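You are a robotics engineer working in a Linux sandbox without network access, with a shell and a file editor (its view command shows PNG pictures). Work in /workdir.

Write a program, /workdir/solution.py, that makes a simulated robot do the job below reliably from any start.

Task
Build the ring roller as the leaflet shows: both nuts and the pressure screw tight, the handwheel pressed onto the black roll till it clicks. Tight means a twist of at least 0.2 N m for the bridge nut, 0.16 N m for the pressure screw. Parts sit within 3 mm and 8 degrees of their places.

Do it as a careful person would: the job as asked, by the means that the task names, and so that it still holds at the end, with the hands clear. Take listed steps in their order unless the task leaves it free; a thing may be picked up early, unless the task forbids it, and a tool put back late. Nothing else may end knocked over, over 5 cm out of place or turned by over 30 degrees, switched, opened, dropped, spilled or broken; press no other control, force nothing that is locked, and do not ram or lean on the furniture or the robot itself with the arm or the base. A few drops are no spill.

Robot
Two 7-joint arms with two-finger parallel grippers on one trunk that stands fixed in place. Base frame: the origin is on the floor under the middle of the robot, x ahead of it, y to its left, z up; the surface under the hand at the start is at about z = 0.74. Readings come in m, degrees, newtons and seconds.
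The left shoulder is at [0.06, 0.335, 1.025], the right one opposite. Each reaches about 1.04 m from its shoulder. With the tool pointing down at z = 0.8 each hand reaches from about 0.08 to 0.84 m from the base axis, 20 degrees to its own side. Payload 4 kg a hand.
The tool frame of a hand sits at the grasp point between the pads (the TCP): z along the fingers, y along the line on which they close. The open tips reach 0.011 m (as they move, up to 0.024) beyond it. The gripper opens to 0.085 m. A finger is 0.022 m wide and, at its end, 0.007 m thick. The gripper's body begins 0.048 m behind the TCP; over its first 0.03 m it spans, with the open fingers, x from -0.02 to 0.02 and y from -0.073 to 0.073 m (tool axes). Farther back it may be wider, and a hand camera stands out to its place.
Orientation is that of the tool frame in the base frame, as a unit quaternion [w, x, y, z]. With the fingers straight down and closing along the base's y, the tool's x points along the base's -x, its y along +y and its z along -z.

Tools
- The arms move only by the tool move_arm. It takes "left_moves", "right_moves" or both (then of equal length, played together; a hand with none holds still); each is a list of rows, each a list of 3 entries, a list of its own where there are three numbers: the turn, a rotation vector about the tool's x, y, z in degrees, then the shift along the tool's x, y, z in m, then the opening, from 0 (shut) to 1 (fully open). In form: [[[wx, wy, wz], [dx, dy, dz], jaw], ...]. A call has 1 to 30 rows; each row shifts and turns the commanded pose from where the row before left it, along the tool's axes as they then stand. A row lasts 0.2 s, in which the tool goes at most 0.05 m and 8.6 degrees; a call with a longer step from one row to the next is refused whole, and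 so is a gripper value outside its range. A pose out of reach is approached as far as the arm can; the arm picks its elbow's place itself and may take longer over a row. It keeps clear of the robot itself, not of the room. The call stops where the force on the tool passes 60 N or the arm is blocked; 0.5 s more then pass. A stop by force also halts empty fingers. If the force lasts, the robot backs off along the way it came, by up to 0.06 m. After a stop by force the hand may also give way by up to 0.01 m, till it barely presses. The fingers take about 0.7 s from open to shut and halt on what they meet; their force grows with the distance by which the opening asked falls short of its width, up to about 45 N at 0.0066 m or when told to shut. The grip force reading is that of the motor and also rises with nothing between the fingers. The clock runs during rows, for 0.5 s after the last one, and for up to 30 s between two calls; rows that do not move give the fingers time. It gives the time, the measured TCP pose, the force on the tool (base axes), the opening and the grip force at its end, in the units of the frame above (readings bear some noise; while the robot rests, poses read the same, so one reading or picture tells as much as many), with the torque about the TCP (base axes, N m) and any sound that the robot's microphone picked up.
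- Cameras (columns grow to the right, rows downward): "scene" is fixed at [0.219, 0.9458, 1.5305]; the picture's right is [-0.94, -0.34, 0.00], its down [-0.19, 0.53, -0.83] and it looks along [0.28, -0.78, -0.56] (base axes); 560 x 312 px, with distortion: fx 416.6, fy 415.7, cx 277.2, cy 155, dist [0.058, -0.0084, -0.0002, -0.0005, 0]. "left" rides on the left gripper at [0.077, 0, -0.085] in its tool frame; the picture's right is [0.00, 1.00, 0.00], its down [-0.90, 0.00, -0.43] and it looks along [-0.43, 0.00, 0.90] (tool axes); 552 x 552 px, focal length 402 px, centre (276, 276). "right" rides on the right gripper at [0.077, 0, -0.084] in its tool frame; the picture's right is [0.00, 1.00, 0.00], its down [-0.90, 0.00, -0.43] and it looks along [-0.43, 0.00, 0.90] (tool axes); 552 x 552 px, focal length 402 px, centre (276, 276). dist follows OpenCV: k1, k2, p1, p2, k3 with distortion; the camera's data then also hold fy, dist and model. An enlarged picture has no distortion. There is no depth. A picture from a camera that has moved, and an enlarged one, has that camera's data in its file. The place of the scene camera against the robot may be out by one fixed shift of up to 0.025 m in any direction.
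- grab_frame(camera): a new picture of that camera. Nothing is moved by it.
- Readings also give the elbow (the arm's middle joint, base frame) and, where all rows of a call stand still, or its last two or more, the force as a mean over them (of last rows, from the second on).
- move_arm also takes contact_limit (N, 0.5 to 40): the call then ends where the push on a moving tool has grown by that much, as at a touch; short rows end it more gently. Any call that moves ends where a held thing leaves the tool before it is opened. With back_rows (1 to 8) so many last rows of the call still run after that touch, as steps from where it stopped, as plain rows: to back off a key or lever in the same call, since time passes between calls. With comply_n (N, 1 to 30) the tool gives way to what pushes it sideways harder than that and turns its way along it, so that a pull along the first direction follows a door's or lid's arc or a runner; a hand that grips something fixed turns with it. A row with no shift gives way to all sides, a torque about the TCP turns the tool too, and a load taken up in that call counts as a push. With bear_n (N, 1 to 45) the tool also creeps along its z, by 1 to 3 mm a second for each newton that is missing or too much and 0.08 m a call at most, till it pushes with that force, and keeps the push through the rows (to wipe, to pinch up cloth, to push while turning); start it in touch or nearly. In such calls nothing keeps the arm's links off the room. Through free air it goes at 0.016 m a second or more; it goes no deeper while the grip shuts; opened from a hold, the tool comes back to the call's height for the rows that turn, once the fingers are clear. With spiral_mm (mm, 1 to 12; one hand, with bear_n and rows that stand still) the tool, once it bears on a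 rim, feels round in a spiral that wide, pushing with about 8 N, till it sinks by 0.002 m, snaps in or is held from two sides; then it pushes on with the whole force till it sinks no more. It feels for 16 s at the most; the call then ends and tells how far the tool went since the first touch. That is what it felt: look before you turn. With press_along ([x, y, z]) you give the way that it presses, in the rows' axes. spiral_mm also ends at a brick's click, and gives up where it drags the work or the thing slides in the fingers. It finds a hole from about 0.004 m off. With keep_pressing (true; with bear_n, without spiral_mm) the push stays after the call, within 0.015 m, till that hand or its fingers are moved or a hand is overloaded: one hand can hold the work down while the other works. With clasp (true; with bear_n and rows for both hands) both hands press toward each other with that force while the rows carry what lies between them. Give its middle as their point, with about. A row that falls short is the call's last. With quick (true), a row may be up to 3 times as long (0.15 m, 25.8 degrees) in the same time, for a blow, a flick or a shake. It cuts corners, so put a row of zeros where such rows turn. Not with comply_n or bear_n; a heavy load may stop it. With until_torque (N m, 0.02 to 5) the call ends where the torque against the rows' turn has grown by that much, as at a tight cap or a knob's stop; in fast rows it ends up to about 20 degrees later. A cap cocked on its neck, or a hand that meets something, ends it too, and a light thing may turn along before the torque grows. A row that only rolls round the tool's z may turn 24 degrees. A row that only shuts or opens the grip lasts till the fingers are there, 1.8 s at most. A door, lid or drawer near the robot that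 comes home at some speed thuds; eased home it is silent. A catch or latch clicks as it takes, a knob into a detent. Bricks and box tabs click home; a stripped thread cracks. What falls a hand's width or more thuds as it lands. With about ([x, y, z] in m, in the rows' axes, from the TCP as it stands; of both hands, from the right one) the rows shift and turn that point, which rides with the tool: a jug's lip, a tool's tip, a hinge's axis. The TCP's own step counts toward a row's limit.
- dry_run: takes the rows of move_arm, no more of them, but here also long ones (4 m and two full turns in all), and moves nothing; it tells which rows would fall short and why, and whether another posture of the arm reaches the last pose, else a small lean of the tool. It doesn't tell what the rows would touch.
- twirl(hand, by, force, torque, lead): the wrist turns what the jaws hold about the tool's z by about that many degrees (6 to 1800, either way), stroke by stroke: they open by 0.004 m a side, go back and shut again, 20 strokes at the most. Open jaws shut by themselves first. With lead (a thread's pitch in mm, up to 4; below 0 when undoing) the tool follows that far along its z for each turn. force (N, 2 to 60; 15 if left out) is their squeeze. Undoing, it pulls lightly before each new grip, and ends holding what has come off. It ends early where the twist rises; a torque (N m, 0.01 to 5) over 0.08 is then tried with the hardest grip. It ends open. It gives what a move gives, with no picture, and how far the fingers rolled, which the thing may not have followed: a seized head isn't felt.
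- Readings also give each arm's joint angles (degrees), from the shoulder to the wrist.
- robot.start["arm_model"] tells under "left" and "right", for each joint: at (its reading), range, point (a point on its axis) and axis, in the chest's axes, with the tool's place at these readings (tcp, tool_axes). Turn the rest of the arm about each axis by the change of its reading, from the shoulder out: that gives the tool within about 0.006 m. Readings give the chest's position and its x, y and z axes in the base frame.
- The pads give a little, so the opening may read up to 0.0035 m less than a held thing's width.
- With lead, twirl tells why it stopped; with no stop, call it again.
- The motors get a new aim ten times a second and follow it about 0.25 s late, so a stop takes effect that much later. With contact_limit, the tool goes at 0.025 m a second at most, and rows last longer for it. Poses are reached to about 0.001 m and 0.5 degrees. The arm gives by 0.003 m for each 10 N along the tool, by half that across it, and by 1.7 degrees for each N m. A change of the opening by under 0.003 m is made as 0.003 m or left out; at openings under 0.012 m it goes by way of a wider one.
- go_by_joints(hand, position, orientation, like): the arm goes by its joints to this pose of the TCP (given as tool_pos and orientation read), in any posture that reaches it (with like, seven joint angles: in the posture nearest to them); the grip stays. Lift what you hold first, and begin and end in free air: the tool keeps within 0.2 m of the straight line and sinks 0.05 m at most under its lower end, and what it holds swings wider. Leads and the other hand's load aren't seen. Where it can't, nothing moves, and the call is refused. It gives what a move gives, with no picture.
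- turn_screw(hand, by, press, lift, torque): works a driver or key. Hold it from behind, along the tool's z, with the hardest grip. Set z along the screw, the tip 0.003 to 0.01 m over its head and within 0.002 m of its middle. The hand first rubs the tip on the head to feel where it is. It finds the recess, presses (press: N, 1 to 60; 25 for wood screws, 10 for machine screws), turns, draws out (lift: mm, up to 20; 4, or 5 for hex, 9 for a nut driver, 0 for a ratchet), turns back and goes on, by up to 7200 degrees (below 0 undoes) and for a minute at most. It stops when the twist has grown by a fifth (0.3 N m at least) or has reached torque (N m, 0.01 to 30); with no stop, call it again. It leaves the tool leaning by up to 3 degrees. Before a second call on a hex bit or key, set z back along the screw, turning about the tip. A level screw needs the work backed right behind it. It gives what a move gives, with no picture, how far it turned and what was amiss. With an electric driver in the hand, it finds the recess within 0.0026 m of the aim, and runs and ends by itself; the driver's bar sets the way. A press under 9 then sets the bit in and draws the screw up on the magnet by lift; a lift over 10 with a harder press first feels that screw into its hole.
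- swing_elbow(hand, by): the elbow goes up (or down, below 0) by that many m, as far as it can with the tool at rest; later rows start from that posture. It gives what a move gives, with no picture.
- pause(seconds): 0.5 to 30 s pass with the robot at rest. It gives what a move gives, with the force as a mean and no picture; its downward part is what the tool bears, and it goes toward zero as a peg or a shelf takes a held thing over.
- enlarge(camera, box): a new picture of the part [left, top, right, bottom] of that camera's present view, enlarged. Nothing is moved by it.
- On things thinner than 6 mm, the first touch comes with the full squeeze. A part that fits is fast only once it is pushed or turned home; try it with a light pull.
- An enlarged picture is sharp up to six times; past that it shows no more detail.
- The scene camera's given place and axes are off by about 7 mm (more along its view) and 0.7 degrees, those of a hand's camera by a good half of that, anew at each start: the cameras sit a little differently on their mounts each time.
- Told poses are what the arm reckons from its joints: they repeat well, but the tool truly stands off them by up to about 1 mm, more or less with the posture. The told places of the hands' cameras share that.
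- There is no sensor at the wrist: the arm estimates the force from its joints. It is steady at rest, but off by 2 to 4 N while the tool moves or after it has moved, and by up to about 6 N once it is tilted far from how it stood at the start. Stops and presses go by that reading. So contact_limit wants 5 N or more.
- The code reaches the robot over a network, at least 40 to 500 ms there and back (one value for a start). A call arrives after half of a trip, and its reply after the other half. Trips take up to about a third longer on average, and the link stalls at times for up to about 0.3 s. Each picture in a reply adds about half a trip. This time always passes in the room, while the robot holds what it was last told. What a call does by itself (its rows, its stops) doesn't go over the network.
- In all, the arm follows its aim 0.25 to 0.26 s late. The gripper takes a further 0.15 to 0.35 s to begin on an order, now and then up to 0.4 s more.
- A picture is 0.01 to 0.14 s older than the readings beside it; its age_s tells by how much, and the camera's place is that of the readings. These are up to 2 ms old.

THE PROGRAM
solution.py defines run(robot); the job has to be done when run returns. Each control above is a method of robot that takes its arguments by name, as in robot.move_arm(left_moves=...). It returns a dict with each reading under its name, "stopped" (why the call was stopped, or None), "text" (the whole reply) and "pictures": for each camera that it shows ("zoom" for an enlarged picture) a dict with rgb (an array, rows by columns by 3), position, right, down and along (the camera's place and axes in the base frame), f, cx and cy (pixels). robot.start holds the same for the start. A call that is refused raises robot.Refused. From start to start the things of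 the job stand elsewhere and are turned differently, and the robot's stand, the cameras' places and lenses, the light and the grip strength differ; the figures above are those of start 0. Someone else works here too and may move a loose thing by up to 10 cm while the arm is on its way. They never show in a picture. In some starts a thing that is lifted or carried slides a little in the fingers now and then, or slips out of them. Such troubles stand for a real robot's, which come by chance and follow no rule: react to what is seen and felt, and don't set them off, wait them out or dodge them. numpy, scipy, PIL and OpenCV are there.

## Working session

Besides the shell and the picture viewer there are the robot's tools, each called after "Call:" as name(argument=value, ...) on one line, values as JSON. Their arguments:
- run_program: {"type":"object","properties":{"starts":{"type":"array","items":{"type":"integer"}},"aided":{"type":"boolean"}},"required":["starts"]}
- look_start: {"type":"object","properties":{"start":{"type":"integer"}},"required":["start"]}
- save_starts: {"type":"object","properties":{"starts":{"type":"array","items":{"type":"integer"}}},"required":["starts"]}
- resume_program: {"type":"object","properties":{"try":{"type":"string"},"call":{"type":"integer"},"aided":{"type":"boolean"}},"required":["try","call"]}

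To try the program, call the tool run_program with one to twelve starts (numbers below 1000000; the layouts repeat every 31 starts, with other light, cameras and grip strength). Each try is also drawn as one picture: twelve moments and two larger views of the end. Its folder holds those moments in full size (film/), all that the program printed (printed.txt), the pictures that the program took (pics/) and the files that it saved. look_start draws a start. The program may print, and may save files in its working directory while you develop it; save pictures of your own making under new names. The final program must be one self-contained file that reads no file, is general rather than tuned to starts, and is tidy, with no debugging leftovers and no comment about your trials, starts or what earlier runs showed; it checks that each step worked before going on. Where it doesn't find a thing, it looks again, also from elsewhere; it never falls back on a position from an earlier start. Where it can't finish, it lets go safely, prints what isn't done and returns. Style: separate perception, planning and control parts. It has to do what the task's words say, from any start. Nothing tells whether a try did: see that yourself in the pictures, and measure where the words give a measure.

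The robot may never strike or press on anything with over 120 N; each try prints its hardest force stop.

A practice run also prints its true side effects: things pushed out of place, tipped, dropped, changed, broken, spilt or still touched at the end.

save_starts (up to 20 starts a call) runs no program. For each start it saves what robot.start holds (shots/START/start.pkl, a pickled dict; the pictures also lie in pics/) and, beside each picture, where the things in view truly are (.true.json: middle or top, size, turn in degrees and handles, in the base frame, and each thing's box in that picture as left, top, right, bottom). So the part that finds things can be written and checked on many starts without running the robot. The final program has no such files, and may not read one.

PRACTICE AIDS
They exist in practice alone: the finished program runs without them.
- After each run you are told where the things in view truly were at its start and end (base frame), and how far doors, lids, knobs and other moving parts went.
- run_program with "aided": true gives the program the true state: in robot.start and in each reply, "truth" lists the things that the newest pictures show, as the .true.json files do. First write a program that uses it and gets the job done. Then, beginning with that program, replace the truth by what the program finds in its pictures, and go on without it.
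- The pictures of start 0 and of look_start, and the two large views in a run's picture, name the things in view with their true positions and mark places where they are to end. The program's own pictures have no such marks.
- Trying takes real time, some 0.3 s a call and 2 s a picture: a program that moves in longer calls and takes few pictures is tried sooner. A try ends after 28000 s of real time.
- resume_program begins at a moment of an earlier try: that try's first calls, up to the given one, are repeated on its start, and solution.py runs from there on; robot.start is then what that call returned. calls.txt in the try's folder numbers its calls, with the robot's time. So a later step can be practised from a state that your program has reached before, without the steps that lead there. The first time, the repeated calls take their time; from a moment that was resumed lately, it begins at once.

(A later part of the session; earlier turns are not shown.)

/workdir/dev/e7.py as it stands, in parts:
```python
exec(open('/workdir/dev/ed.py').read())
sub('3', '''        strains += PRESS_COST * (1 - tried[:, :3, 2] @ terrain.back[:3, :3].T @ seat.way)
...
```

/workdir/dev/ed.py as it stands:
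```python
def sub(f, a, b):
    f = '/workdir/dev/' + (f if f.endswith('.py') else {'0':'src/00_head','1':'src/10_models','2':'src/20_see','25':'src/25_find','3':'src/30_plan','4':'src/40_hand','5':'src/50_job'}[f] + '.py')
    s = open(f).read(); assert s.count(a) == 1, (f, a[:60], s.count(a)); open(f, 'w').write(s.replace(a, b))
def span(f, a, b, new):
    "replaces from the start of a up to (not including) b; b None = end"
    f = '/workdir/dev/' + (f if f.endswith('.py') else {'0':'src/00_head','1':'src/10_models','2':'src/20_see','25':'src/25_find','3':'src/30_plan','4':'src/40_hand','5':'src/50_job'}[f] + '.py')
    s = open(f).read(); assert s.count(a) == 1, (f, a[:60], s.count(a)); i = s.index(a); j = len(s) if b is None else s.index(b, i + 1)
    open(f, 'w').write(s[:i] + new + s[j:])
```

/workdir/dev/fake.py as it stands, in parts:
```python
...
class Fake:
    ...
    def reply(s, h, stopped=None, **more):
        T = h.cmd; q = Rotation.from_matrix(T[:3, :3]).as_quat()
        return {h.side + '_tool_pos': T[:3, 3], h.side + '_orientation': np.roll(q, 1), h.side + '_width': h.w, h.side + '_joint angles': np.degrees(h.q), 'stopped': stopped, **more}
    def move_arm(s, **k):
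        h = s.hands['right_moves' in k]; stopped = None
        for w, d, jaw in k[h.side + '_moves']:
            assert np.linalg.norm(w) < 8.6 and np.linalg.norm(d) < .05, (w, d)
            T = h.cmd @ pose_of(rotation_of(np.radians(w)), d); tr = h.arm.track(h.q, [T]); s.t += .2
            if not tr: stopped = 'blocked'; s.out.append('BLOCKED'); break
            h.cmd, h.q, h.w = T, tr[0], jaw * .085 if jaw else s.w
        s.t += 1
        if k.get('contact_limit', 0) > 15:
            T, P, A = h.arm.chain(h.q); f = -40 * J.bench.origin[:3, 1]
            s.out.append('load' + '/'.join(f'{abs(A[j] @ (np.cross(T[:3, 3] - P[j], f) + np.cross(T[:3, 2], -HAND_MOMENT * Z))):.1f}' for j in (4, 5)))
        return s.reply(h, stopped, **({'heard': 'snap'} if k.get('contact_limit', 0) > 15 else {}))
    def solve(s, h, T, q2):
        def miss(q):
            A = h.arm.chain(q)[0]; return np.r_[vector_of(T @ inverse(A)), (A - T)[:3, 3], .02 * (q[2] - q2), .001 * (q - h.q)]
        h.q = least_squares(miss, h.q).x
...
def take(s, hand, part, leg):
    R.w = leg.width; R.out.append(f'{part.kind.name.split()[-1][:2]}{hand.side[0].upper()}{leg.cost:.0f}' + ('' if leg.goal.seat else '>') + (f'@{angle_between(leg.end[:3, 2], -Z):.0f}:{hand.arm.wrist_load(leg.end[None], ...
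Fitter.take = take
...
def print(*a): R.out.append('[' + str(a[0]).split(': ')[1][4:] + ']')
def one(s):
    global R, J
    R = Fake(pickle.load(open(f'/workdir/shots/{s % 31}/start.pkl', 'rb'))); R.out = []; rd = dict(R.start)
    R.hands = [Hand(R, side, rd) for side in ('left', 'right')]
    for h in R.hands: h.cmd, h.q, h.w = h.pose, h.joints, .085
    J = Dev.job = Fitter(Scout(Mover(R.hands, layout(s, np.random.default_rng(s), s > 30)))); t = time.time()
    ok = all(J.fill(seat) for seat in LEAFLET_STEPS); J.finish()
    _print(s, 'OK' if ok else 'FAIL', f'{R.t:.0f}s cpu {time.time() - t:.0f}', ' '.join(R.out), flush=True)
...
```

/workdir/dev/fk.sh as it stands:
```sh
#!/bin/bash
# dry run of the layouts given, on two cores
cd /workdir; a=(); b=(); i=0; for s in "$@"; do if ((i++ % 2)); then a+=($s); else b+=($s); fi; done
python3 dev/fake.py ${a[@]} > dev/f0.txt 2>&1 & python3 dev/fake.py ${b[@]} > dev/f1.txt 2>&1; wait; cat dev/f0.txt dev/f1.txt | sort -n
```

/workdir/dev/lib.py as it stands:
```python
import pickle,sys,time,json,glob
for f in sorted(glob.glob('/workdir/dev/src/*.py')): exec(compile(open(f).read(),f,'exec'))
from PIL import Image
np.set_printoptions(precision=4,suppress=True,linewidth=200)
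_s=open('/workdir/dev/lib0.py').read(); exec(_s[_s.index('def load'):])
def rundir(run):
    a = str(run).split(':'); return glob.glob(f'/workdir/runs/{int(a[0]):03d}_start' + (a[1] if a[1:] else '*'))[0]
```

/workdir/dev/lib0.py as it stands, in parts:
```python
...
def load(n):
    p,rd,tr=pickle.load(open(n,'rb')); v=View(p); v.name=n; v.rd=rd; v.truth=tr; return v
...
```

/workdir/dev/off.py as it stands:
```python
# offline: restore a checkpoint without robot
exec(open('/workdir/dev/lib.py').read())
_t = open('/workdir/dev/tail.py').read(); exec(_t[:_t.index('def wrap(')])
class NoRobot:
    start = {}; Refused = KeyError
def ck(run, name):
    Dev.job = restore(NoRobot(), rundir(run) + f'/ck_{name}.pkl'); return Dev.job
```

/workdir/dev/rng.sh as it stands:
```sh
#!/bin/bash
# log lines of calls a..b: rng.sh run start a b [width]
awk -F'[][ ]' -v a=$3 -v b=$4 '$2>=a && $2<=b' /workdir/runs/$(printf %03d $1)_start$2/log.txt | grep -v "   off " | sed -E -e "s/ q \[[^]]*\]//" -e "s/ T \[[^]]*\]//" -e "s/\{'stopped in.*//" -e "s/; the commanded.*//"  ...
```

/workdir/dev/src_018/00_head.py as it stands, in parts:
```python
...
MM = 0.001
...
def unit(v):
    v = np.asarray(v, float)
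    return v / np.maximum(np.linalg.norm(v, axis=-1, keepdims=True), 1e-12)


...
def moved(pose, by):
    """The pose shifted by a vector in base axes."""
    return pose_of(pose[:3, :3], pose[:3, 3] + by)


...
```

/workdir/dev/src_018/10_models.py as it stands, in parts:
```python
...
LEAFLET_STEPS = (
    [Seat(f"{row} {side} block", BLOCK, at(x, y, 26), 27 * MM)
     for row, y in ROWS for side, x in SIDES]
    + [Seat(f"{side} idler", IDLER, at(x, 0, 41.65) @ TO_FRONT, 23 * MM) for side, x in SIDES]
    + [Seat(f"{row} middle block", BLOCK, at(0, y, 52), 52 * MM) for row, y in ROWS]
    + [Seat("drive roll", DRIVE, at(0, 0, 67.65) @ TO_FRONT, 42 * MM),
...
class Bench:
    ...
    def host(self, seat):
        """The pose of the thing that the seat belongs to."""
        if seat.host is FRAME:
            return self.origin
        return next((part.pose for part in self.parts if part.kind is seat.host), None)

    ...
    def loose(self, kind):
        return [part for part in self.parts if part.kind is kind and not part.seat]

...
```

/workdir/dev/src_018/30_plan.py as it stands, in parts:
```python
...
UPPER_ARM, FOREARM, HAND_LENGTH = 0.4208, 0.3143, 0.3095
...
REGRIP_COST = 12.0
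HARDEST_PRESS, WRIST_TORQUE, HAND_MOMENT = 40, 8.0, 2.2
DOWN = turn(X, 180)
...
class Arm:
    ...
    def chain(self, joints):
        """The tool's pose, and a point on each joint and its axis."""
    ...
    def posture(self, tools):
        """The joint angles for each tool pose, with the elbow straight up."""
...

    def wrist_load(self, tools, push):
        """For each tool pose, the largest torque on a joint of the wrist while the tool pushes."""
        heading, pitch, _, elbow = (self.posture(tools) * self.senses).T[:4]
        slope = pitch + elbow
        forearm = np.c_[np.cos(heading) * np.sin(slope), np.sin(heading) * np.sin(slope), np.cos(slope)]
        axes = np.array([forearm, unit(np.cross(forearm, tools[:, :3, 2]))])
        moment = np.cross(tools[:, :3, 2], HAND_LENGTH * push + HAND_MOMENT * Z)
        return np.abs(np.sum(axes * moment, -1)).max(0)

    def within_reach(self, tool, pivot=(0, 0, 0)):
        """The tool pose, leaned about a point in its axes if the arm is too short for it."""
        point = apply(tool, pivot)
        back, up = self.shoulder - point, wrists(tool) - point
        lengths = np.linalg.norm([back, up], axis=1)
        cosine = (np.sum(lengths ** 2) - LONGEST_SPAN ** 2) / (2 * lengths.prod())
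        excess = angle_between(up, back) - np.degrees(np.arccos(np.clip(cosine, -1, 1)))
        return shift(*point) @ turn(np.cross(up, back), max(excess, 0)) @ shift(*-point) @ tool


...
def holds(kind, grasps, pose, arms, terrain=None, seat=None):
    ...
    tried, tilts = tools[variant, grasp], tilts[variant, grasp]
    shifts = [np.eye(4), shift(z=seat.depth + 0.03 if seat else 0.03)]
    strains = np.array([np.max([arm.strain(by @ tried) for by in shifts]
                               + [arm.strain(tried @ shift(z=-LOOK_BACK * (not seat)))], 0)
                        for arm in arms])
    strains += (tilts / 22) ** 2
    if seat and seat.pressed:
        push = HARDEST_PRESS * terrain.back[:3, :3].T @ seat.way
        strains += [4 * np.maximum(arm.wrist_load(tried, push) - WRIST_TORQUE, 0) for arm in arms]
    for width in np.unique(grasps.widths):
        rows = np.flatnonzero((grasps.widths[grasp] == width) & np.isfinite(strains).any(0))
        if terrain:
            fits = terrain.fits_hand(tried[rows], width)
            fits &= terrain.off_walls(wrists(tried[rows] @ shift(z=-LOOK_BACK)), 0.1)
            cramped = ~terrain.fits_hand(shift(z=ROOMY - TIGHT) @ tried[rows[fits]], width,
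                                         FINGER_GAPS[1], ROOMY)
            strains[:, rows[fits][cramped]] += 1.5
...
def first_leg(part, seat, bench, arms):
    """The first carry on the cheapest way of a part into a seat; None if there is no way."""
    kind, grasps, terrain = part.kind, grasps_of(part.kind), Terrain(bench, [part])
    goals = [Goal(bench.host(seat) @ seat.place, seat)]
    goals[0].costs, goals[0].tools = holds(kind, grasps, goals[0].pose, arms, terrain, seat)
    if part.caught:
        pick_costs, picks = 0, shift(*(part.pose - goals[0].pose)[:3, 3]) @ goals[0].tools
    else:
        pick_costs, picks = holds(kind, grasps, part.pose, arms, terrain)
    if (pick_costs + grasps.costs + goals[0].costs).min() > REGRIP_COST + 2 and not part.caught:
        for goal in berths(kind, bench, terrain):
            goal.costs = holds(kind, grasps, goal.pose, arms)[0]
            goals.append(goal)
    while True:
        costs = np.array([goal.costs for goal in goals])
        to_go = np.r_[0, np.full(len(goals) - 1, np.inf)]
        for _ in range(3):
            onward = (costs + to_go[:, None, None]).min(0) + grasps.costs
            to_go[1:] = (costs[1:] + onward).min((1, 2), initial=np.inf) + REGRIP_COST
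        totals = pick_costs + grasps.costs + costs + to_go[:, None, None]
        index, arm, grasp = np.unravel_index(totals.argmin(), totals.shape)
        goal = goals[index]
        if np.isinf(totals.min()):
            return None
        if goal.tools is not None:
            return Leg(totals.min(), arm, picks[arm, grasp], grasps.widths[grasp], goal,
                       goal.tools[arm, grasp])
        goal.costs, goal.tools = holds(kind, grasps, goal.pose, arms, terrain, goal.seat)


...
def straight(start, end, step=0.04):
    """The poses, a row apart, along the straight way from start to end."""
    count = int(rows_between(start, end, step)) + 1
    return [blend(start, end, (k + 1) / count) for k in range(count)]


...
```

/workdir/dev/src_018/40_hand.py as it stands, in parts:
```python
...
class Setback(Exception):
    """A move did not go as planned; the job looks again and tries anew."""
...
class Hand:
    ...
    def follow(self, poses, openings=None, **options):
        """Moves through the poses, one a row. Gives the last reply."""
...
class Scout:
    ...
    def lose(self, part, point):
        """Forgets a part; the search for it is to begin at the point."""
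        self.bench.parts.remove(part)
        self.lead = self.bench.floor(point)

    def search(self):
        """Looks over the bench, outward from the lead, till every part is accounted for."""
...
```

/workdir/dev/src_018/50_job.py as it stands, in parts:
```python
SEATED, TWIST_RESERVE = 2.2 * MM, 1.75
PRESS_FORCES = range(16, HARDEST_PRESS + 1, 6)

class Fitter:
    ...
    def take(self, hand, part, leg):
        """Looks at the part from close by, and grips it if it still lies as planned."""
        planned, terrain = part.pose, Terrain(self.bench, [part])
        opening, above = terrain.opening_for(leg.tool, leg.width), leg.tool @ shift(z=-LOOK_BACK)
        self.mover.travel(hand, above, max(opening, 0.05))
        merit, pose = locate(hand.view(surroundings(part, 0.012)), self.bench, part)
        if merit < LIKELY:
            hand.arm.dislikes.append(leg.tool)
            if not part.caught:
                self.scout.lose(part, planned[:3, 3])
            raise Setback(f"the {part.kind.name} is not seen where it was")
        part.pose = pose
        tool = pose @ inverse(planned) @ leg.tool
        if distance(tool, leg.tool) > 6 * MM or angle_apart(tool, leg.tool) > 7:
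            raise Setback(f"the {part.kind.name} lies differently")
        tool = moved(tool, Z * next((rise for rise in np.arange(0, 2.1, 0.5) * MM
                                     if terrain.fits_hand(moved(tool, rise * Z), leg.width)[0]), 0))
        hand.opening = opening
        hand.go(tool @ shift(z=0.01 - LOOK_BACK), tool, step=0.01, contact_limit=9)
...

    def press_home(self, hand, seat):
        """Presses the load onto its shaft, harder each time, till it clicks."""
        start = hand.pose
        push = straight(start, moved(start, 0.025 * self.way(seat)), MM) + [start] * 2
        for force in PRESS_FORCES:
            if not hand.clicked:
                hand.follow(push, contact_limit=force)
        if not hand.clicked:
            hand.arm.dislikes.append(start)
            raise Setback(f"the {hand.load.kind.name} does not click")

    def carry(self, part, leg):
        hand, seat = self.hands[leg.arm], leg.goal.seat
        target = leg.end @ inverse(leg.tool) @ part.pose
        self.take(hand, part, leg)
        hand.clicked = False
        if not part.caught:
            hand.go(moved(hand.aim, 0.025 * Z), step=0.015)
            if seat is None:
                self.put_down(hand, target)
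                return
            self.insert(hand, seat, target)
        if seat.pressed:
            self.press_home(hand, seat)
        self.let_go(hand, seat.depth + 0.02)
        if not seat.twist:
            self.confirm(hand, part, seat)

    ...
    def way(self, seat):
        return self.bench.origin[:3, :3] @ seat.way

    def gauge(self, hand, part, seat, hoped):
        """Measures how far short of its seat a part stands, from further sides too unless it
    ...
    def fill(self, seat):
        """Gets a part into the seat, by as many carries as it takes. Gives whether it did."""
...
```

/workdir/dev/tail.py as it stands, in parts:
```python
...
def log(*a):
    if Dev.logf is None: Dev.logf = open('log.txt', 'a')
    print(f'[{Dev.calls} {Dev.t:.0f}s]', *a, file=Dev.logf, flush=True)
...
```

```bash
cd /workdir && cat > /tmp/e.py <<'EOF'
exec(open('/workdir/dev/ed.py').read())
span('3', '    def wrist_load', '    def within_reach', '''    def wrist_load(self, tools, push):
        """For each tool pose, the largest torque on a joint of the wrist while the tool pushes,
        with the elbow up or drifted to either side."""
        heading, pitch, _, elbow = (self.posture(tools) * self.senses).T[:4]
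        out = np.c_[np.cos(heading), np.sin(heading), 0 * heading]
        forearm = out * np.sin(pitch + elbow)[:, None] + np.outer(np.cos(pitch + elbow), Z)
        forearms = unit([forearm + drift * np.cross(Z, out) for drift in (-0.25, 0, 0.25)])
        axes = np.vstack([forearms, unit(np.cross(forearms, tools[:, :3, 2]))])
        moment = np.cross(tools[:, :3, 2], HAND_LENGTH * push + HAND_MOMENT * Z)
        return np.abs(np.sum(axes * moment, -1)).max(0)

''')
sub('3', 'HARDEST_PRESS, WRIST_TORQUE, HAND_MOMENT = 40, 8.0, 2.2', 'HARDEST_PRESS, WRIST_TORQUE, HAND_MOMENT = 45, 9.0, 2.2')
sub('3', '[4 * np.maximum(arm.wrist_load', '[2.5 * np.maximum(arm.wrist_load')
sub('5', 'PRESS_FORCES = range(16, HARDEST_PRESS + 1, 6)', '''PRESS_STROKE = 38 * MM  # the arm gives by most of this
PRESSES = ((16, 1.4 * MM), (24, 1.4 * MM), (32, 1.4 * MM), (40, 1.4 * MM), (40, 4 * MM))  # N, row''')
span('5', '    def press_home', '    def carry', '''    def press_home(self, hand, seat):
        """Presses the load onto its shaft, harder each time, till it clicks."""
        for force, step in PRESSES:
            start = hand.aim
            push = straight(start, moved(start, PRESS_STROKE * self.way(seat)), step)
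            hand.follow(push + [start] * 2, contact_limit=force)
            if hand.clicked:
                return
        hand.arm.dislikes.append(hand.aim)
        raise Setback(f"the {hand.load.kind.name} does not click")

''')
sub('5', '''            if not part.caught:
                self.scout.lose(part, planned[:3, 3])
''', '''            if part.caught:
                self.gauge(hand, part, leg.goal.seat, leg.goal.seat.depth)
            else:
                self.scout.lose(part, planned[:3, 3])
''')
span('fake.py', "        if k.get('contact_limit', 0) > 15:", "    def solve", '''        snap = False
        if k.get('contact_limit', 0) > 15:
            T, P, A = h.arm.chain(h.q); f = -J.bench.origin[:3, 1]
            L = np.array([[A[j] @ np.cross(T[:3, 3] - P[j], f), A[j] @ np.cross(T[:3, 2], -HAND_MOMENT * Z)] for j in (4, 5)])
            fmax = ((9 - np.sign(L[:, 0]) * L[:, 1]) / np.abs(L[:, 0])).min(); snap = fmax > 44
            if k['contact_limit'] == 16: s.out.append(f'{fmax:.0f}N')
        return s.reply(h, stopped, **({'heard': 'snap'} if snap else {}))
''')
sub('fake.py', "    ok = all(J.fill(seat) for seat in LEAFLET_STEPS)", """    skip = int(os.environ.get('SKIP', 0))
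    for seat in LEAFLET_STEPS[:skip]: p = J.bench.loose(seat.kind)[0]; p.pose, p.seat = J.bench.host(seat) @ seat.place, seat
    ok = all(J.fill(seat) for seat in LEAFLET_STEPS[skip:])""")
sub('fake.py', "40 * s.bench", "45 * s.bench")
EOF
python3 /tmp/e.py; time SKIP=13 dev/fk.sh $(seq 0 30) | cut -c1-250
```

```text
0 OK 110s cpu 5 scR20> scL6 haR10@28:10.9 55N
1 OK 78s cpu 2 scR9 haR12@36:8.1 64N
2 OK 178s cpu 3 scR13 haR11@22:10.1 43N [handwheel does not click] haL3@30:9.0 43N [handwheel does not click] haL5@30:9.1 46N
3 OK 133s cpu 3 scR7 haR13@14:10.6 42N [handwheel does not click] haR4@22:9.0 75N
4 OK 110s cpu 4 scR18> scL6 haR11@36:8.7 70N
5 OK 82s cpu 2 scR9 haR9@22:9.2 50N
6 OK 156s cpu 4 scR24> scL6 haR9@28:10.8 42N [handwheel does not click] haL5@40:9.2 57N
7 OK 125s cpu 3 scR14 haR12@22:10.9 38N [handwheel does not click] haL4@30:9.6 54N
8 OK 73s cpu 3 scR18 haR9@22:9.0 47N
9 OK 145s cpu 4 scR18> scR6 haR9@28:10.6 42N [handwheel does not click] haL4@31:9.0 62N
10 OK 265s cpu 4 scR10 haR12@22:11.0 41N [handwheel does not click] haL5@31:9.9 43N [handwheel does not click] haL7@31:9.9 42N [handwheel does not click] haR8@31:10.1 44N [handwheel does not click] haR11@44:8.8 107N
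11 OK 100s cpu 4 scL28> scL8 haL4@22:9.1 62N
12 OK 82s cpu 2 scR8 haR14@41:9.4 44N
13 OK 123s cpu 3 scR11 haR10@22:10.0 44N [handwheel does not click] haL3@30:9.1 67N
14 OK 113s cpu 3 scL32> scR10 haL5@20:8.3 63N
15 OK 79s cpu 2 scR7 haR11@22:10.4 44N
16 OK 122s cpu 2 scR4 haR11@28:11.2 44N [handwheel does not click] haL4@30:9.9 63N
17 OK 157s cpu 4 scR18> scL6 haR11@22:11.1 39N [handwheel does not click] haL4@30:8.6 64N
18 OK 130s cpu 4 scL12 [left arm has no clear way] scL12 [left arm has no clear way] scR12 haR13@22:11.5 38N [handwheel does not click] haL3@30:9.0 65N
19 OK 147s cpu 3 scL8 haR18@10:11.8 36N [handwheel does not click] haL3@31:8.7 49N
20 OK 83s cpu 2 scR8 haR11@22:8.9 44N
21 OK 126s cpu 2 scR9 haR14@40:11.2 44N [handwheel does not click] haL4@30:8.6 72N
22 OK 121s cpu 3 scR7 haR10@22:10.0 43N [handwheel does not click] haL3@30:8.9 62N
23 OK 149s cpu 4 scR20> scR7 haR10@28:10.0 42N [handwheel does not click] haR7@28:9.9 61N
24 OK 156s cpu 3 scR19> scL6 haR13@22:11.6 38N [handwheel does not click] haL5@40:8.4 91N
25 OK 131s cpu 2 scR8 haR13@22:9.5 41N [handwheel does not click] haR5@22:9.4 64N
26 OK 194s cpu 6 scL9 [left arm has no clear way] scL11 [left arm has no clear way] scR12 haL14@31:9.9 [left arm has no clear way] haR15@14:12.3 33N [handwheel does not click] haL5@31:9.8 43N [handwheel does not click] haR6@41:9.0 79N
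27 OK 137s cpu 3 scR8 haR13@14:10.5 42N [handwheel does not click] haL4@20:9.9 49N
28 OK 70s cpu 2 scR5 haR9@28:10.0 75N
29 OK 131s cpu 3 scR10 haR12@22:11.1 38N [handwheel does not click] haL4@30:9.4 44N
30 OK 70s cpu 2 scR13 haR12@36:8.3 69N
real	0m54.558s
user	1m36.257s
sys	0m3.502s
```

```bash
cd /workdir && dev/rng.sh 18 37 311 345 170 | grep -v -E "swing_elbow"; echo; dev/rng.sh 18 40 322 340 170 | grep -v -E "swing_elbow"
```

```text
[311 1080s] move_arm r 15 p [0.6765, -0.1621, 0.9469] F [-0.8, 0.8, -0.7] w 0.0336 
[312 1080s] locate_in_hand v312 0.76 tool-d [-5.2 -0.2 -7.5] [ -0.14 -18.48 -0.11] (0.5s)
[312 1080s] locate_host v312 0.94 bridge plate d [0.15 0.47 0.56] [ 0.01 -0.01 0.07] (0.1s)
[313 1082s] move_arm r 3 p [0.6759, -0.1637, 0.9389] F [-0.9, 0.9, -0.2] w 0.0336 
[314 1082s] locate_in_hand v314 0.77 tool-d [-0.1 0.48 -0.21] [ 0.45 -0.27 0.51] (0.5s)
[314 1082s] locate_host v314 0.74 bridge plate d [-0.14 0. 0.01] [0. 0. 0.02] (0.1s)
[315 1084s] move_arm r 1 p [0.6753, -0.1643, 0.9331] F [0.1, 0.4, -0.1] w 0.0336 
[316 1088s] move_arm r 13 {'contact_limit': 7} p [0.6757, -0.1639, 0.919] F [-0.3, -0.2, 1.5] w 0.0336 stopped in row 11 (right hand): the force on the tool changed by as
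[316 1088s] insert short 9.0 (24.4s)
[317 1089s] move_arm r 3 p [0.6752, -0.1641, 0.9574] F [0.4, -0.9, -0.7] w 0.0506 
[319 1094s] move_arm r 8 p [0.6792, -0.1572, 0.9632] F [0.1, 0.0, 1.7] w 0.0506 
[320 1094s] locate_host v320 0.93 bridge plate d [ 0.76 -0.12 1.28] [-0. 0.06 -0.06] (0.1s)
[320 1094s] locate_seated v320 pressure screw 0.04 short 0.0 (0.2s)
[321 1097s] move_arm r 4 p [0.6449, -0.1931, 0.9851] F [0.9, -0.5, 0.4] w 0.0851 
[322 1097s] locate_host v322 0.95 bridge plate d [ 0.69 0.71 -0.05] [-0.01 0.02 -0.02] (0.1s)
[322 1097s] locate_seated v322 pressure screw 0.03 short 1.5 (0.2s)
[323 1100s] move_arm r 4 p [0.6609, -0.1627, 0.9949] F [-0.2, 0.2, 0.9] w 0.0851 
[324 1100s] locate_host v324 0.92 bridge plate d [1.18 0.18 0.04] [-0.01 0.04 -0.02] (0.1s)
[324 1100s] locate_seated v324 pressure screw 0.04 short 0.0 (0.2s)
[325 1104s] move_arm r 12 p [0.6168, -0.2266, 0.9501] F [-0.1, -0.3, 0.2] w 0.0851 
[326 1104s] locate_host v326 0.95 bridge plate d [0.29 0.61 0.77] [ 0.09 -0.09 -0.07] (0.1s)
[326 1104s] locate_seated v326 pressure screw 0.03 short 1.5 (0.2s)
[326 1104s] PRINT pressure screw: the pressure screw is not on its thread
[327 1106s] move_arm r 5 p [0.6149, -0.1956, 1.0147] F [-0.4, -0.7, -0.4] w 0.0851 
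[329 1106s] recognise v329 0.76 pressure screw [-47.79 130.61 57. ] z[-0. -0. -1.] x[ 0. 1. -0.] | truth pressure screw d[-1.91 0.34 0.5 ] tilt 180/180 (0.3s)
[329 1106s] LEG pressure screw right cost 39.0 w 34 from [-47.79 130.61 57. ] z[-0. -0. -1.] x[ 0. 1. -0.] to [ -27.53 -138.02 4.32] z[0.97 0. 0.26] x[ 0.26 -0. -0.97] ti
[330 1113s] move_arm r 14 p [0.796, -0.1834, 0.8088] F [0.1, 1.7, 0.3] w 0.0506 
[331 1113s] locate v331 0.79 pressure screw moved [ 1.1 -0.72 -0. ] 0.0d | truth pressure screw d[-0.82 -0.39 0.5 ] tilt 180/180 (0.1s)
[332 1117s] move_arm r 8 {'contact_limit': 9} p [0.8073, -0.1247, 0.7725] F [-0.3, -0.4, 1.8] w 0.0413 
[333 1119s] move_arm r 1 p [0.8073, -0.125, 0.7729] F [-0.1, -0.5, 1.8] w 0.0333 
[334 1120s] move_arm r 2 p [0.807, -0.1245, 0.7976] F [0.3, 0.9, 0.1] w 0.0333 
[335 1125s] move_arm r 21 p [0.541, -0.1586, 0.8132] F [0.6, 0.5, 1.1] w 0.0333 
[336 1125s] locate_in_hand v336 0.83 tool-d [-0.18 -0.47 -0.05] [ 0.07 -0. 0.13] (0.8s)
[337 1127s] move_arm r 1 p [0.5413, -0.1587, 0.8019] F [0.8, 2.2, 2.3] w 0.0333 
[338 1130s] move_arm r 7 {'contact_limit': 5} p [0.5417, -0.1579, 0.7789] F [-0.1, 0.4, 2.9] w 0.0333 stopped in row 7 (right hand): the force on the tool changed by as m
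[339 1132s] move_arm r 3 p [0.5412, -0.1579, 0.8091] F [1.0, 0.8, 1.6] w 0.0506 
[339 1132s] LEG pressure screw right cost 6.1 w 34 from [ -27.53 -138.02 4.32] z[0.97 0. 0.26] x[ 0.04 0.98 -0.17] to pressure screw tilts 45 30
[340 1139s] move_arm r 26 p [0.541, -0.2386, 0.8266] F [-0.9, 0.8, -0.4] w 0.0506 
[342 1140s] recognise v342 0.66 pressure screw [ -28.4 -142.22 4.33] z[0.96 0.08 0.26] x[ 0.26 0.03 -0.97] | truth pressure screw d[-3.32 2.02 -0.3 ] tilt 75/75 (0.8s)
[342 1140s] locate v342 0.68 pressure screw moved [0.6 0.86 0.06] 0.2d | truth pressure screw d[-0.96 1.91 -0.24] tilt 75/75 (0.9s)
[343 1145s] move_arm r 9 {'contact_limit': 9} p [0.5408, -0.1876, 0.7777] F [-0.7, -0.7, 0.9] w 0.0506 
[344 1147s] move_arm r 1 p [0.5409, -0.1874, 0.7777] F [-0.6, -0.6, 0.9] w 0.0333 
[345 1148s] move_arm r 2 p [0.5406, -0.1876, 0.8029] F [-0.8, 0.4, -1.4] w 0.0333 

[322 1095s] move_arm r 3 p [0.6754, -0.1811, 0.9592] F [0.0, 0.0, -0.7] w 0.0513 
[323 1099s] move_arm r 17 p [0.6826, -0.1866, 0.9645] F [1.1, 0.5, -0.8] w 0.0513 
[324 1099s] locate_host v324 0.87 bridge plate d [ 0.21 -0.13 1.53] [-0.02 0.03 -0.03] (0.1s)
[324 1099s] locate_seated v324 pressure screw 0.02 short 15.0 (0.2s)
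[325 1102s] move_arm r 5 p [0.6462, -0.2208, 0.9855] F [-1.0, -1.1, -0.6] w 0.0853 
[326 1102s] locate_host v326 0.89 bridge plate d [0.78 0.38 0.75] [0. 0.03 0.06] (0.1s)
[326 1102s] locate_seated v326 pressure screw 0.04 short 7.5 (0.2s)
[327 1105s] move_arm r 4 p [0.6635, -0.1908, 0.9951] F [0.2, 1.5, -0.3] w 0.0853 
[328 1105s] locate_host v328 0.84 bridge plate d [0.56 0.2 0.28] [-0.02 0.03 -0. ] (0.1s)
[328 1105s] locate_seated v328 pressure screw 0.04 short 1.5 (0.3s)
[329 1109s] move_arm r 12 p [0.6187, -0.2522, 0.9499] F [-1.3, -1.4, -0.7] w 0.0853 
[331 1112s] locate_host v331 0.87 bridge plate d [-0.5 0.4 0.55] [ 0.02 -0.05 -0.02] (0.1s)
[331 1112s] locate_seated v331 pressure screw 0.05 short 16.5 (0.3s)
[331 1112s] PRINT pressure screw: the pressure screw is not on its thread
[332 1114s] move_arm r 4 p [0.6169, -0.2231, 1.0154] F [-0.1, -0.2, 0.1] w 0.0853 
[334 1114s] recognise v334 0.63 pressure screw [-133.02 -6.36 3.76] z[0.8 0.37 0.46] x[ 0.41 0.22 -0.89] | truth pressure screw d[-0.42 0.15 0.12] tilt 62/62 (4.1s)
[334 1114s] LEG pressure screw right cost 10.5 w 34 from [-133.02 -6.36 3.76] z[0.8 0.37 0.46] x[ 0.41 0.22 -0.89] to pressure screw tilts 2 60
[335 1124s] move_arm r 13 p [0.6913, -0.0908, 0.8618] F [1.0, 0.4, 0.9] w 0.0503 
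[336 1124s] recognise v336 0.55 pressure screw [-132.7 -6.28 3.9 ] z[0.82 0.38 0.42] x[ 0.37 0.2 -0.91] | truth pressure screw d[-0.04 -0.68 -0.94] tilt 65/62 (0.6s)
[336 1124s] locate v336 0.55 pressure screw moved [ 0.12 -0.31 0.14] 2.7d | truth pressure screw d[-0.03 -0.68 -0.93] tilt 65/62 (0.8s)
[337 1129s] move_arm r 8 {'contact_limit': 9} p [0.6912, -0.089, 0.7911] F [-0.7, 0.3, -0.3] w 0.0503 
[338 1131s] move_arm r 1 p [0.6911, -0.0891, 0.7909] F [-0.6, 0.2, 0.0] w 0.0337 
[339 1132s] move_arm r 2 p [0.6908, -0.0891, 0.816] F [0.3, -0.8, -1.8] w 0.0337 
[340 1139s] move_arm r 30 p [0.6816, -0.1998, 0.9408] F [-4.6, 0.5, -3.3] w 0.0337 
```

```bash
cd /workdir && python3 - <<'EOF'
import re,glob
for f in sorted(glob.glob('runs/01[678]_start*/log.txt')):
    L=open(f).read().split('\n'); leg=''
    for i,l in enumerate(L):
        if ' LEG ' in l: leg=l
        if 'insert short' in l and 'LEG pressure screw' in leg:
            mv=[x for x in L[i-3:i] if 'move_arm' in x][-1]; nx=[x for x in L[i:i+14] if 'move_arm' in x or 'swing' in x]; g=next((x for x in L[i:i+16] if 'locate_seated' in x),'')
            F=lambda x: re.search(r'F \[.*?\] T \[.*?\]',x)[0]
            print(f[5:-8], l[:l.index('(')], leg[leg.index('tilts'):], 'stop' if 'stopped' in mv else 'nostop', F(mv), '|', g[g.find('screw'):g.find('(')], [ (k,re.search(r"'heard': '.*?'",x)[0]) for k,x in enumerate(nx) if 'heard' in x])
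EOF
grep -E "^ *(31[5-9]|320)\b" runs/018_start37/calls.txt | cut -c1-400; grep "^\[316 " runs/018_start37/log.txt | head -1 | cut -c150-700; python3 dev/views.py 18:37 314 320 18:40 319 324 2>&1 | tail -1; dev/rng.sh 18 40 314 322 170
```

```text
016_start19 [285 799s] insert short -0.3  tilts 18 60 nostop F [-0.5, 2.1, 2.0] T [-0.39, 0.1, 0.44] | screw 0.64 short -0.5  []
016_start19 [298 825s] insert short 9.2  tilts 0 0 stop F [-0.8, 0.2, 2.0] T [0.14, -0.05, 0.25] |  []
016_start2 [279 839s] insert short -1.8  tilts 35 40 stop F [-2.2, 0.1, -1.0] T [0.06, -0.41, 0.34] | screw 0.48 short 0.0  []
016_start2 [294 873s] insert short 8.9  tilts 0 0 stop F [-0.9, -1.6, 1.2] T [0.09, -0.02, 0.13] |  []
017_start17 [311 1008s] insert short 7.0  tilts 35 40 stop F [0.5, 1.6, 1.0] T [-0.26, 0.06, 0.28] | screw 0.65 short 7.6  []
017_start18 [308 956s] insert short 8.8  tilts 17 60 stop F [-2.4, -1.4, 0.4] T [0.01, -0.41, 0.37] | screw 0.71 short 7.6  []
017_start27 [327 1017s] insert short 8.7  tilts 31 40 stop F [0.1, 0.3, 0.5] T [-0.16, 0.34, 0.05] | screw 0.64 short 7.6  []
018_start34 [282 934s] insert short 9.3  tilts 20 50 stop F [5.2, -2.2, -2.4] T [-0.42, -0.12, -0.26] | screw 0.65 short 7.6  []
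018_start37 [316 1088s] insert short 9.0  tilts 45 30 stop F [-0.3, -0.2, 1.5] T [-0.25, -0.04, 0.03] | screw 0.04 short 0.0  []
018_start37 [356 1172s] insert short 8.7  tilts 45 30 stop F [-0.9, -0.9, 1.2] T [-0.11, -0.06, 0.24] | screw 0.71 short 7.6  []
018_start39 [259 948s] insert short 8.3  tilts 32 60 stop F [-1.9, 1.6, -0.9] T [-0.46, -0.26, 0.14] | screw 0.67 short 8.8  []
018_start40 [321 1093s] insert short 10.0  tilts 45 30 stop F [0.9, 2.4, -1.8] T [-0.25, -0.07, -0.23] | screw 0.02 short 15.0  []
018_start40 [348 1150s] insert short 9.7  tilts 2 60 stop F [-0.7, 2.4, 0.0] T [0.02, 0.02, -0.53] | screw 0.59 short 7.6  []
018_start42 [324 983s] insert short 6.9  tilts 46 30 stop F [-1.5, -2.8, 0.2] T [0.42, -0.23, 0.02] | screw 0.71 short 7.6  []
018_start45 [288 991s] insert short 7.3  tilts 36 40 stop F [2.0, -1.8, -1.5] T [0.06, -0.16, 0.06] | screw 0.68 short 7.7  []
018_start47 [257 881s] insert short 8.3  tilts 35 40 stop F [-0.6, 2.8, -0.4] T [0.04, -0.13, -0.14] | screw 0.62 short 8.8  []
018_start48 [287 994s] insert short 7.7  tilts 35 40 stop F [0.5, -1.8, -1.2] T [0.15, -0.31, 0.04] | screw 0.60 short 8.8  []
018_start51 [275 961s] insert short 8.9  tilts 18 60 stop F [-2.7, 1.1, -2.6] T [-0.59, 0.36, -0.01] | screw 0.60 short 8.8  []
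018_start55 [311 988s] insert short 10.4  tilts 35 40 stop F [3.3, -0.7, 2.5] T [0.0, 0.28, -0.31] | screw 0.61 short 7.6  []
018_start58 [293 964s] insert short 7.6  tilts 32 40 stop F [-0.5, -1.0, 2.1] T [-0.05, -0.03, 0.11] | screw 0.60 short 7.6  []
018_start59 [344 1033s] insert short 7.7  tilts 37 30 stop F [1.4, 2.1, 1.7] T [-0.31, 0.22, 0.06] | screw 0.70 short 8.9  []
315 1084.4 s move_arm
316 1087.5 s move_arm
317 1089.3 s move_arm
318 1091.3 s swing_elbow
319 1093.7 s move_arm
320 1094.1 s enlarge
-18  38  87] stopped in row 11 (right hand): the force on the tool changed by as much as was asked; the commanded pose now lies on the row's line, as far along as the tool got {'stopped in row 11 (right hand)': "the force on the tool changed by as much as was asked; the commanded pose now lies on the row's line, as far along as the tool got"}
FileNotFoundError: [Errno 2] No such file or directory: '/workdir/runs/018_start40/v0319.pkl'
[314 1078s] locate_in_hand v314 0.69 tool-d [-0.07 -0.14 -0.02] [-0.16 0.11 -0.14] (0.5s)
[314 1078s] locate_host v314 0.91 bridge plate d [0.87 0.84 1.02] [-0.01 0. 0.11] (0.1s)
[315 1080s] move_arm r 1 p [0.6734, -0.1779, 0.9349] F [-0.9, 0.2, -2.1] w 0.0333 
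[316 1082s] move_arm r 13 {'contact_limit': 7} p [0.6736, -0.178, 0.9294] F [0.5, -0.3, 0.4] w 0.0333 stopped in row 7 (right hand): the force on the tool changed by as m
[317 1083s] move_arm r 1 p [0.6732, -0.1787, 0.9426] F [1.7, -0.3, -2.8] w 0.0333 
[318 1083s] locate_in_hand v318 0.73 tool-d [ 0.05 -0.21 0.21] [-0.2 -0.23 -0.18] (0.5s)
[318 1083s] locate_host v318 0.92 bridge plate d [0.84 0.61 1.23] [-0.01 0.01 0.13] (0.1s)
[319 1085s] move_arm r 1 p [0.6729, -0.1784, 0.9341] F [0.8, 0.6, -2.1] w 0.0333 
[320 1087s] move_arm r 13 {'contact_limit': 7} p [0.673, -0.1779, 0.9294] F [-0.4, 1.2, 2.9] w 0.0333 stopped in row 6 (right hand): the force on the tool changed by as m
[321 1093s] move_arm r 2 {'bear_n': 10, 'spiral_mm': 3, 'press_along': [-0.6777228094624961, 0.008157887079199828, 0.7352731358113855]} p [0.6751, -0.1807, 0.921] F [0.9,
[321 1093s] insert short 10.0 (67.7s)
[322 1095s] move_arm r 3 p [0.6754, -0.1811, 0.9592] F [0.0, 0.0, -0.7] w 0.0513 
```

```bash
cd /workdir && python3 dev/views.py 18:37 312 314 320 18:40 314 318 324; dev/rng.sh 18 40 305 314 170; grep -E "^ *(32[0-3])\b" runs/018_start40/calls.txt;  grep "^\[321 " runs/018_start40/log.txt | head -1 | cut -c150-700
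```

```text
[305 1059s] move_arm r 3 p [0.52, -0.0452, 0.8063] F [-0.9, 0.2, -1.4] w 0.0513 
[305 1059s] LEG pressure screw right cost 6.1 w 34 from [-100.53 -118.55 4.32] z[-0.68 -0.68 0.26] x[-0.18 -0.18 -0.97] to pressure screw tilts 45 30
[306 1061s] move_arm r 4 p [0.4819, -0.0095, 0.8277] F [-0.8, 0.2, -0.4] w 0.0513 
[307 1061s] recognise v307 0.59 pressure screw [-104.82 -130.66 4.09] z[-0.74 -0.57 0.36] x[-0.31 -0.19 -0.93] | truth pressure screw d[-11.8 7.82 2.54] tilt 69/75 (1.0s)
[307 1061s] locate v307 0.59 pressure screw moved [ 2.69 -4.46 0.01] 2.3d | truth pressure screw d[ 0.67 -1.58 -0.12] tilt 75/75 (1.1s)
[308 1066s] move_arm r 8 {'contact_limit': 9} p [0.5225, -0.0468, 0.7777] F [-0.5, 0.2, 1.0] w 0.0513 
[309 1068s] move_arm r 1 p [0.5225, -0.0468, 0.7779] F [-0.5, 0.0, 1.1] w 0.0337 
[310 1070s] move_arm r 2 p [0.5231, -0.0466, 0.8032] F [0.1, 0.5, -2.2] w 0.0337 
[311 1076s] move_arm r 27 p [0.6753, -0.1794, 0.9463] F [1.5, -0.4, -1.4] w 0.0333 
[312 1076s] locate_in_hand v312 0.65 tool-d [-3.4 0.07 -5.38] [ 0.05 -12.52 0.03] (0.5s)
[312 1076s] locate_host v312 0.90 bridge plate d [0.14 0.46 1.62] [ 0.01 -0.01 0.04] (0.1s)
[313 1078s] move_arm r 2 p [0.6734, -0.1792, 0.941] F [1.9, 1.6, -1.8] w 0.0333 
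[314 1078s] locate_in_hand v314 0.69 tool-d [-0.07 -0.14 -0.02] [-0.16 0.11 -0.14] (0.5s)
[314 1078s] locate_host v314 0.91 bridge plate d [0.87 0.84 1.02] [-0.01 0. 0.11] (0.1s)
320 1087.0 s move_arm
321 1092.9 s move_arm
322 1094.7 s move_arm
323 1099.2 s move_arm
, -0.1807, 0.921] F [0.9, 2.4, -1.8] T [-0.25, -0.07, -0.23] w 0.0333 q [  40   42   14   86   46   46 -101] stopped in row 2 (right hand): it sank and bears again, or is held from two sides; the commanded pose is now the measured one {'the right tool went since the first touch': [0.0022, -0.0028, -0.0083], 'stopped in row 2 (right hand)': 'it sank and bears again, or is held from two sides; the commanded pose is now the measured one'}
```

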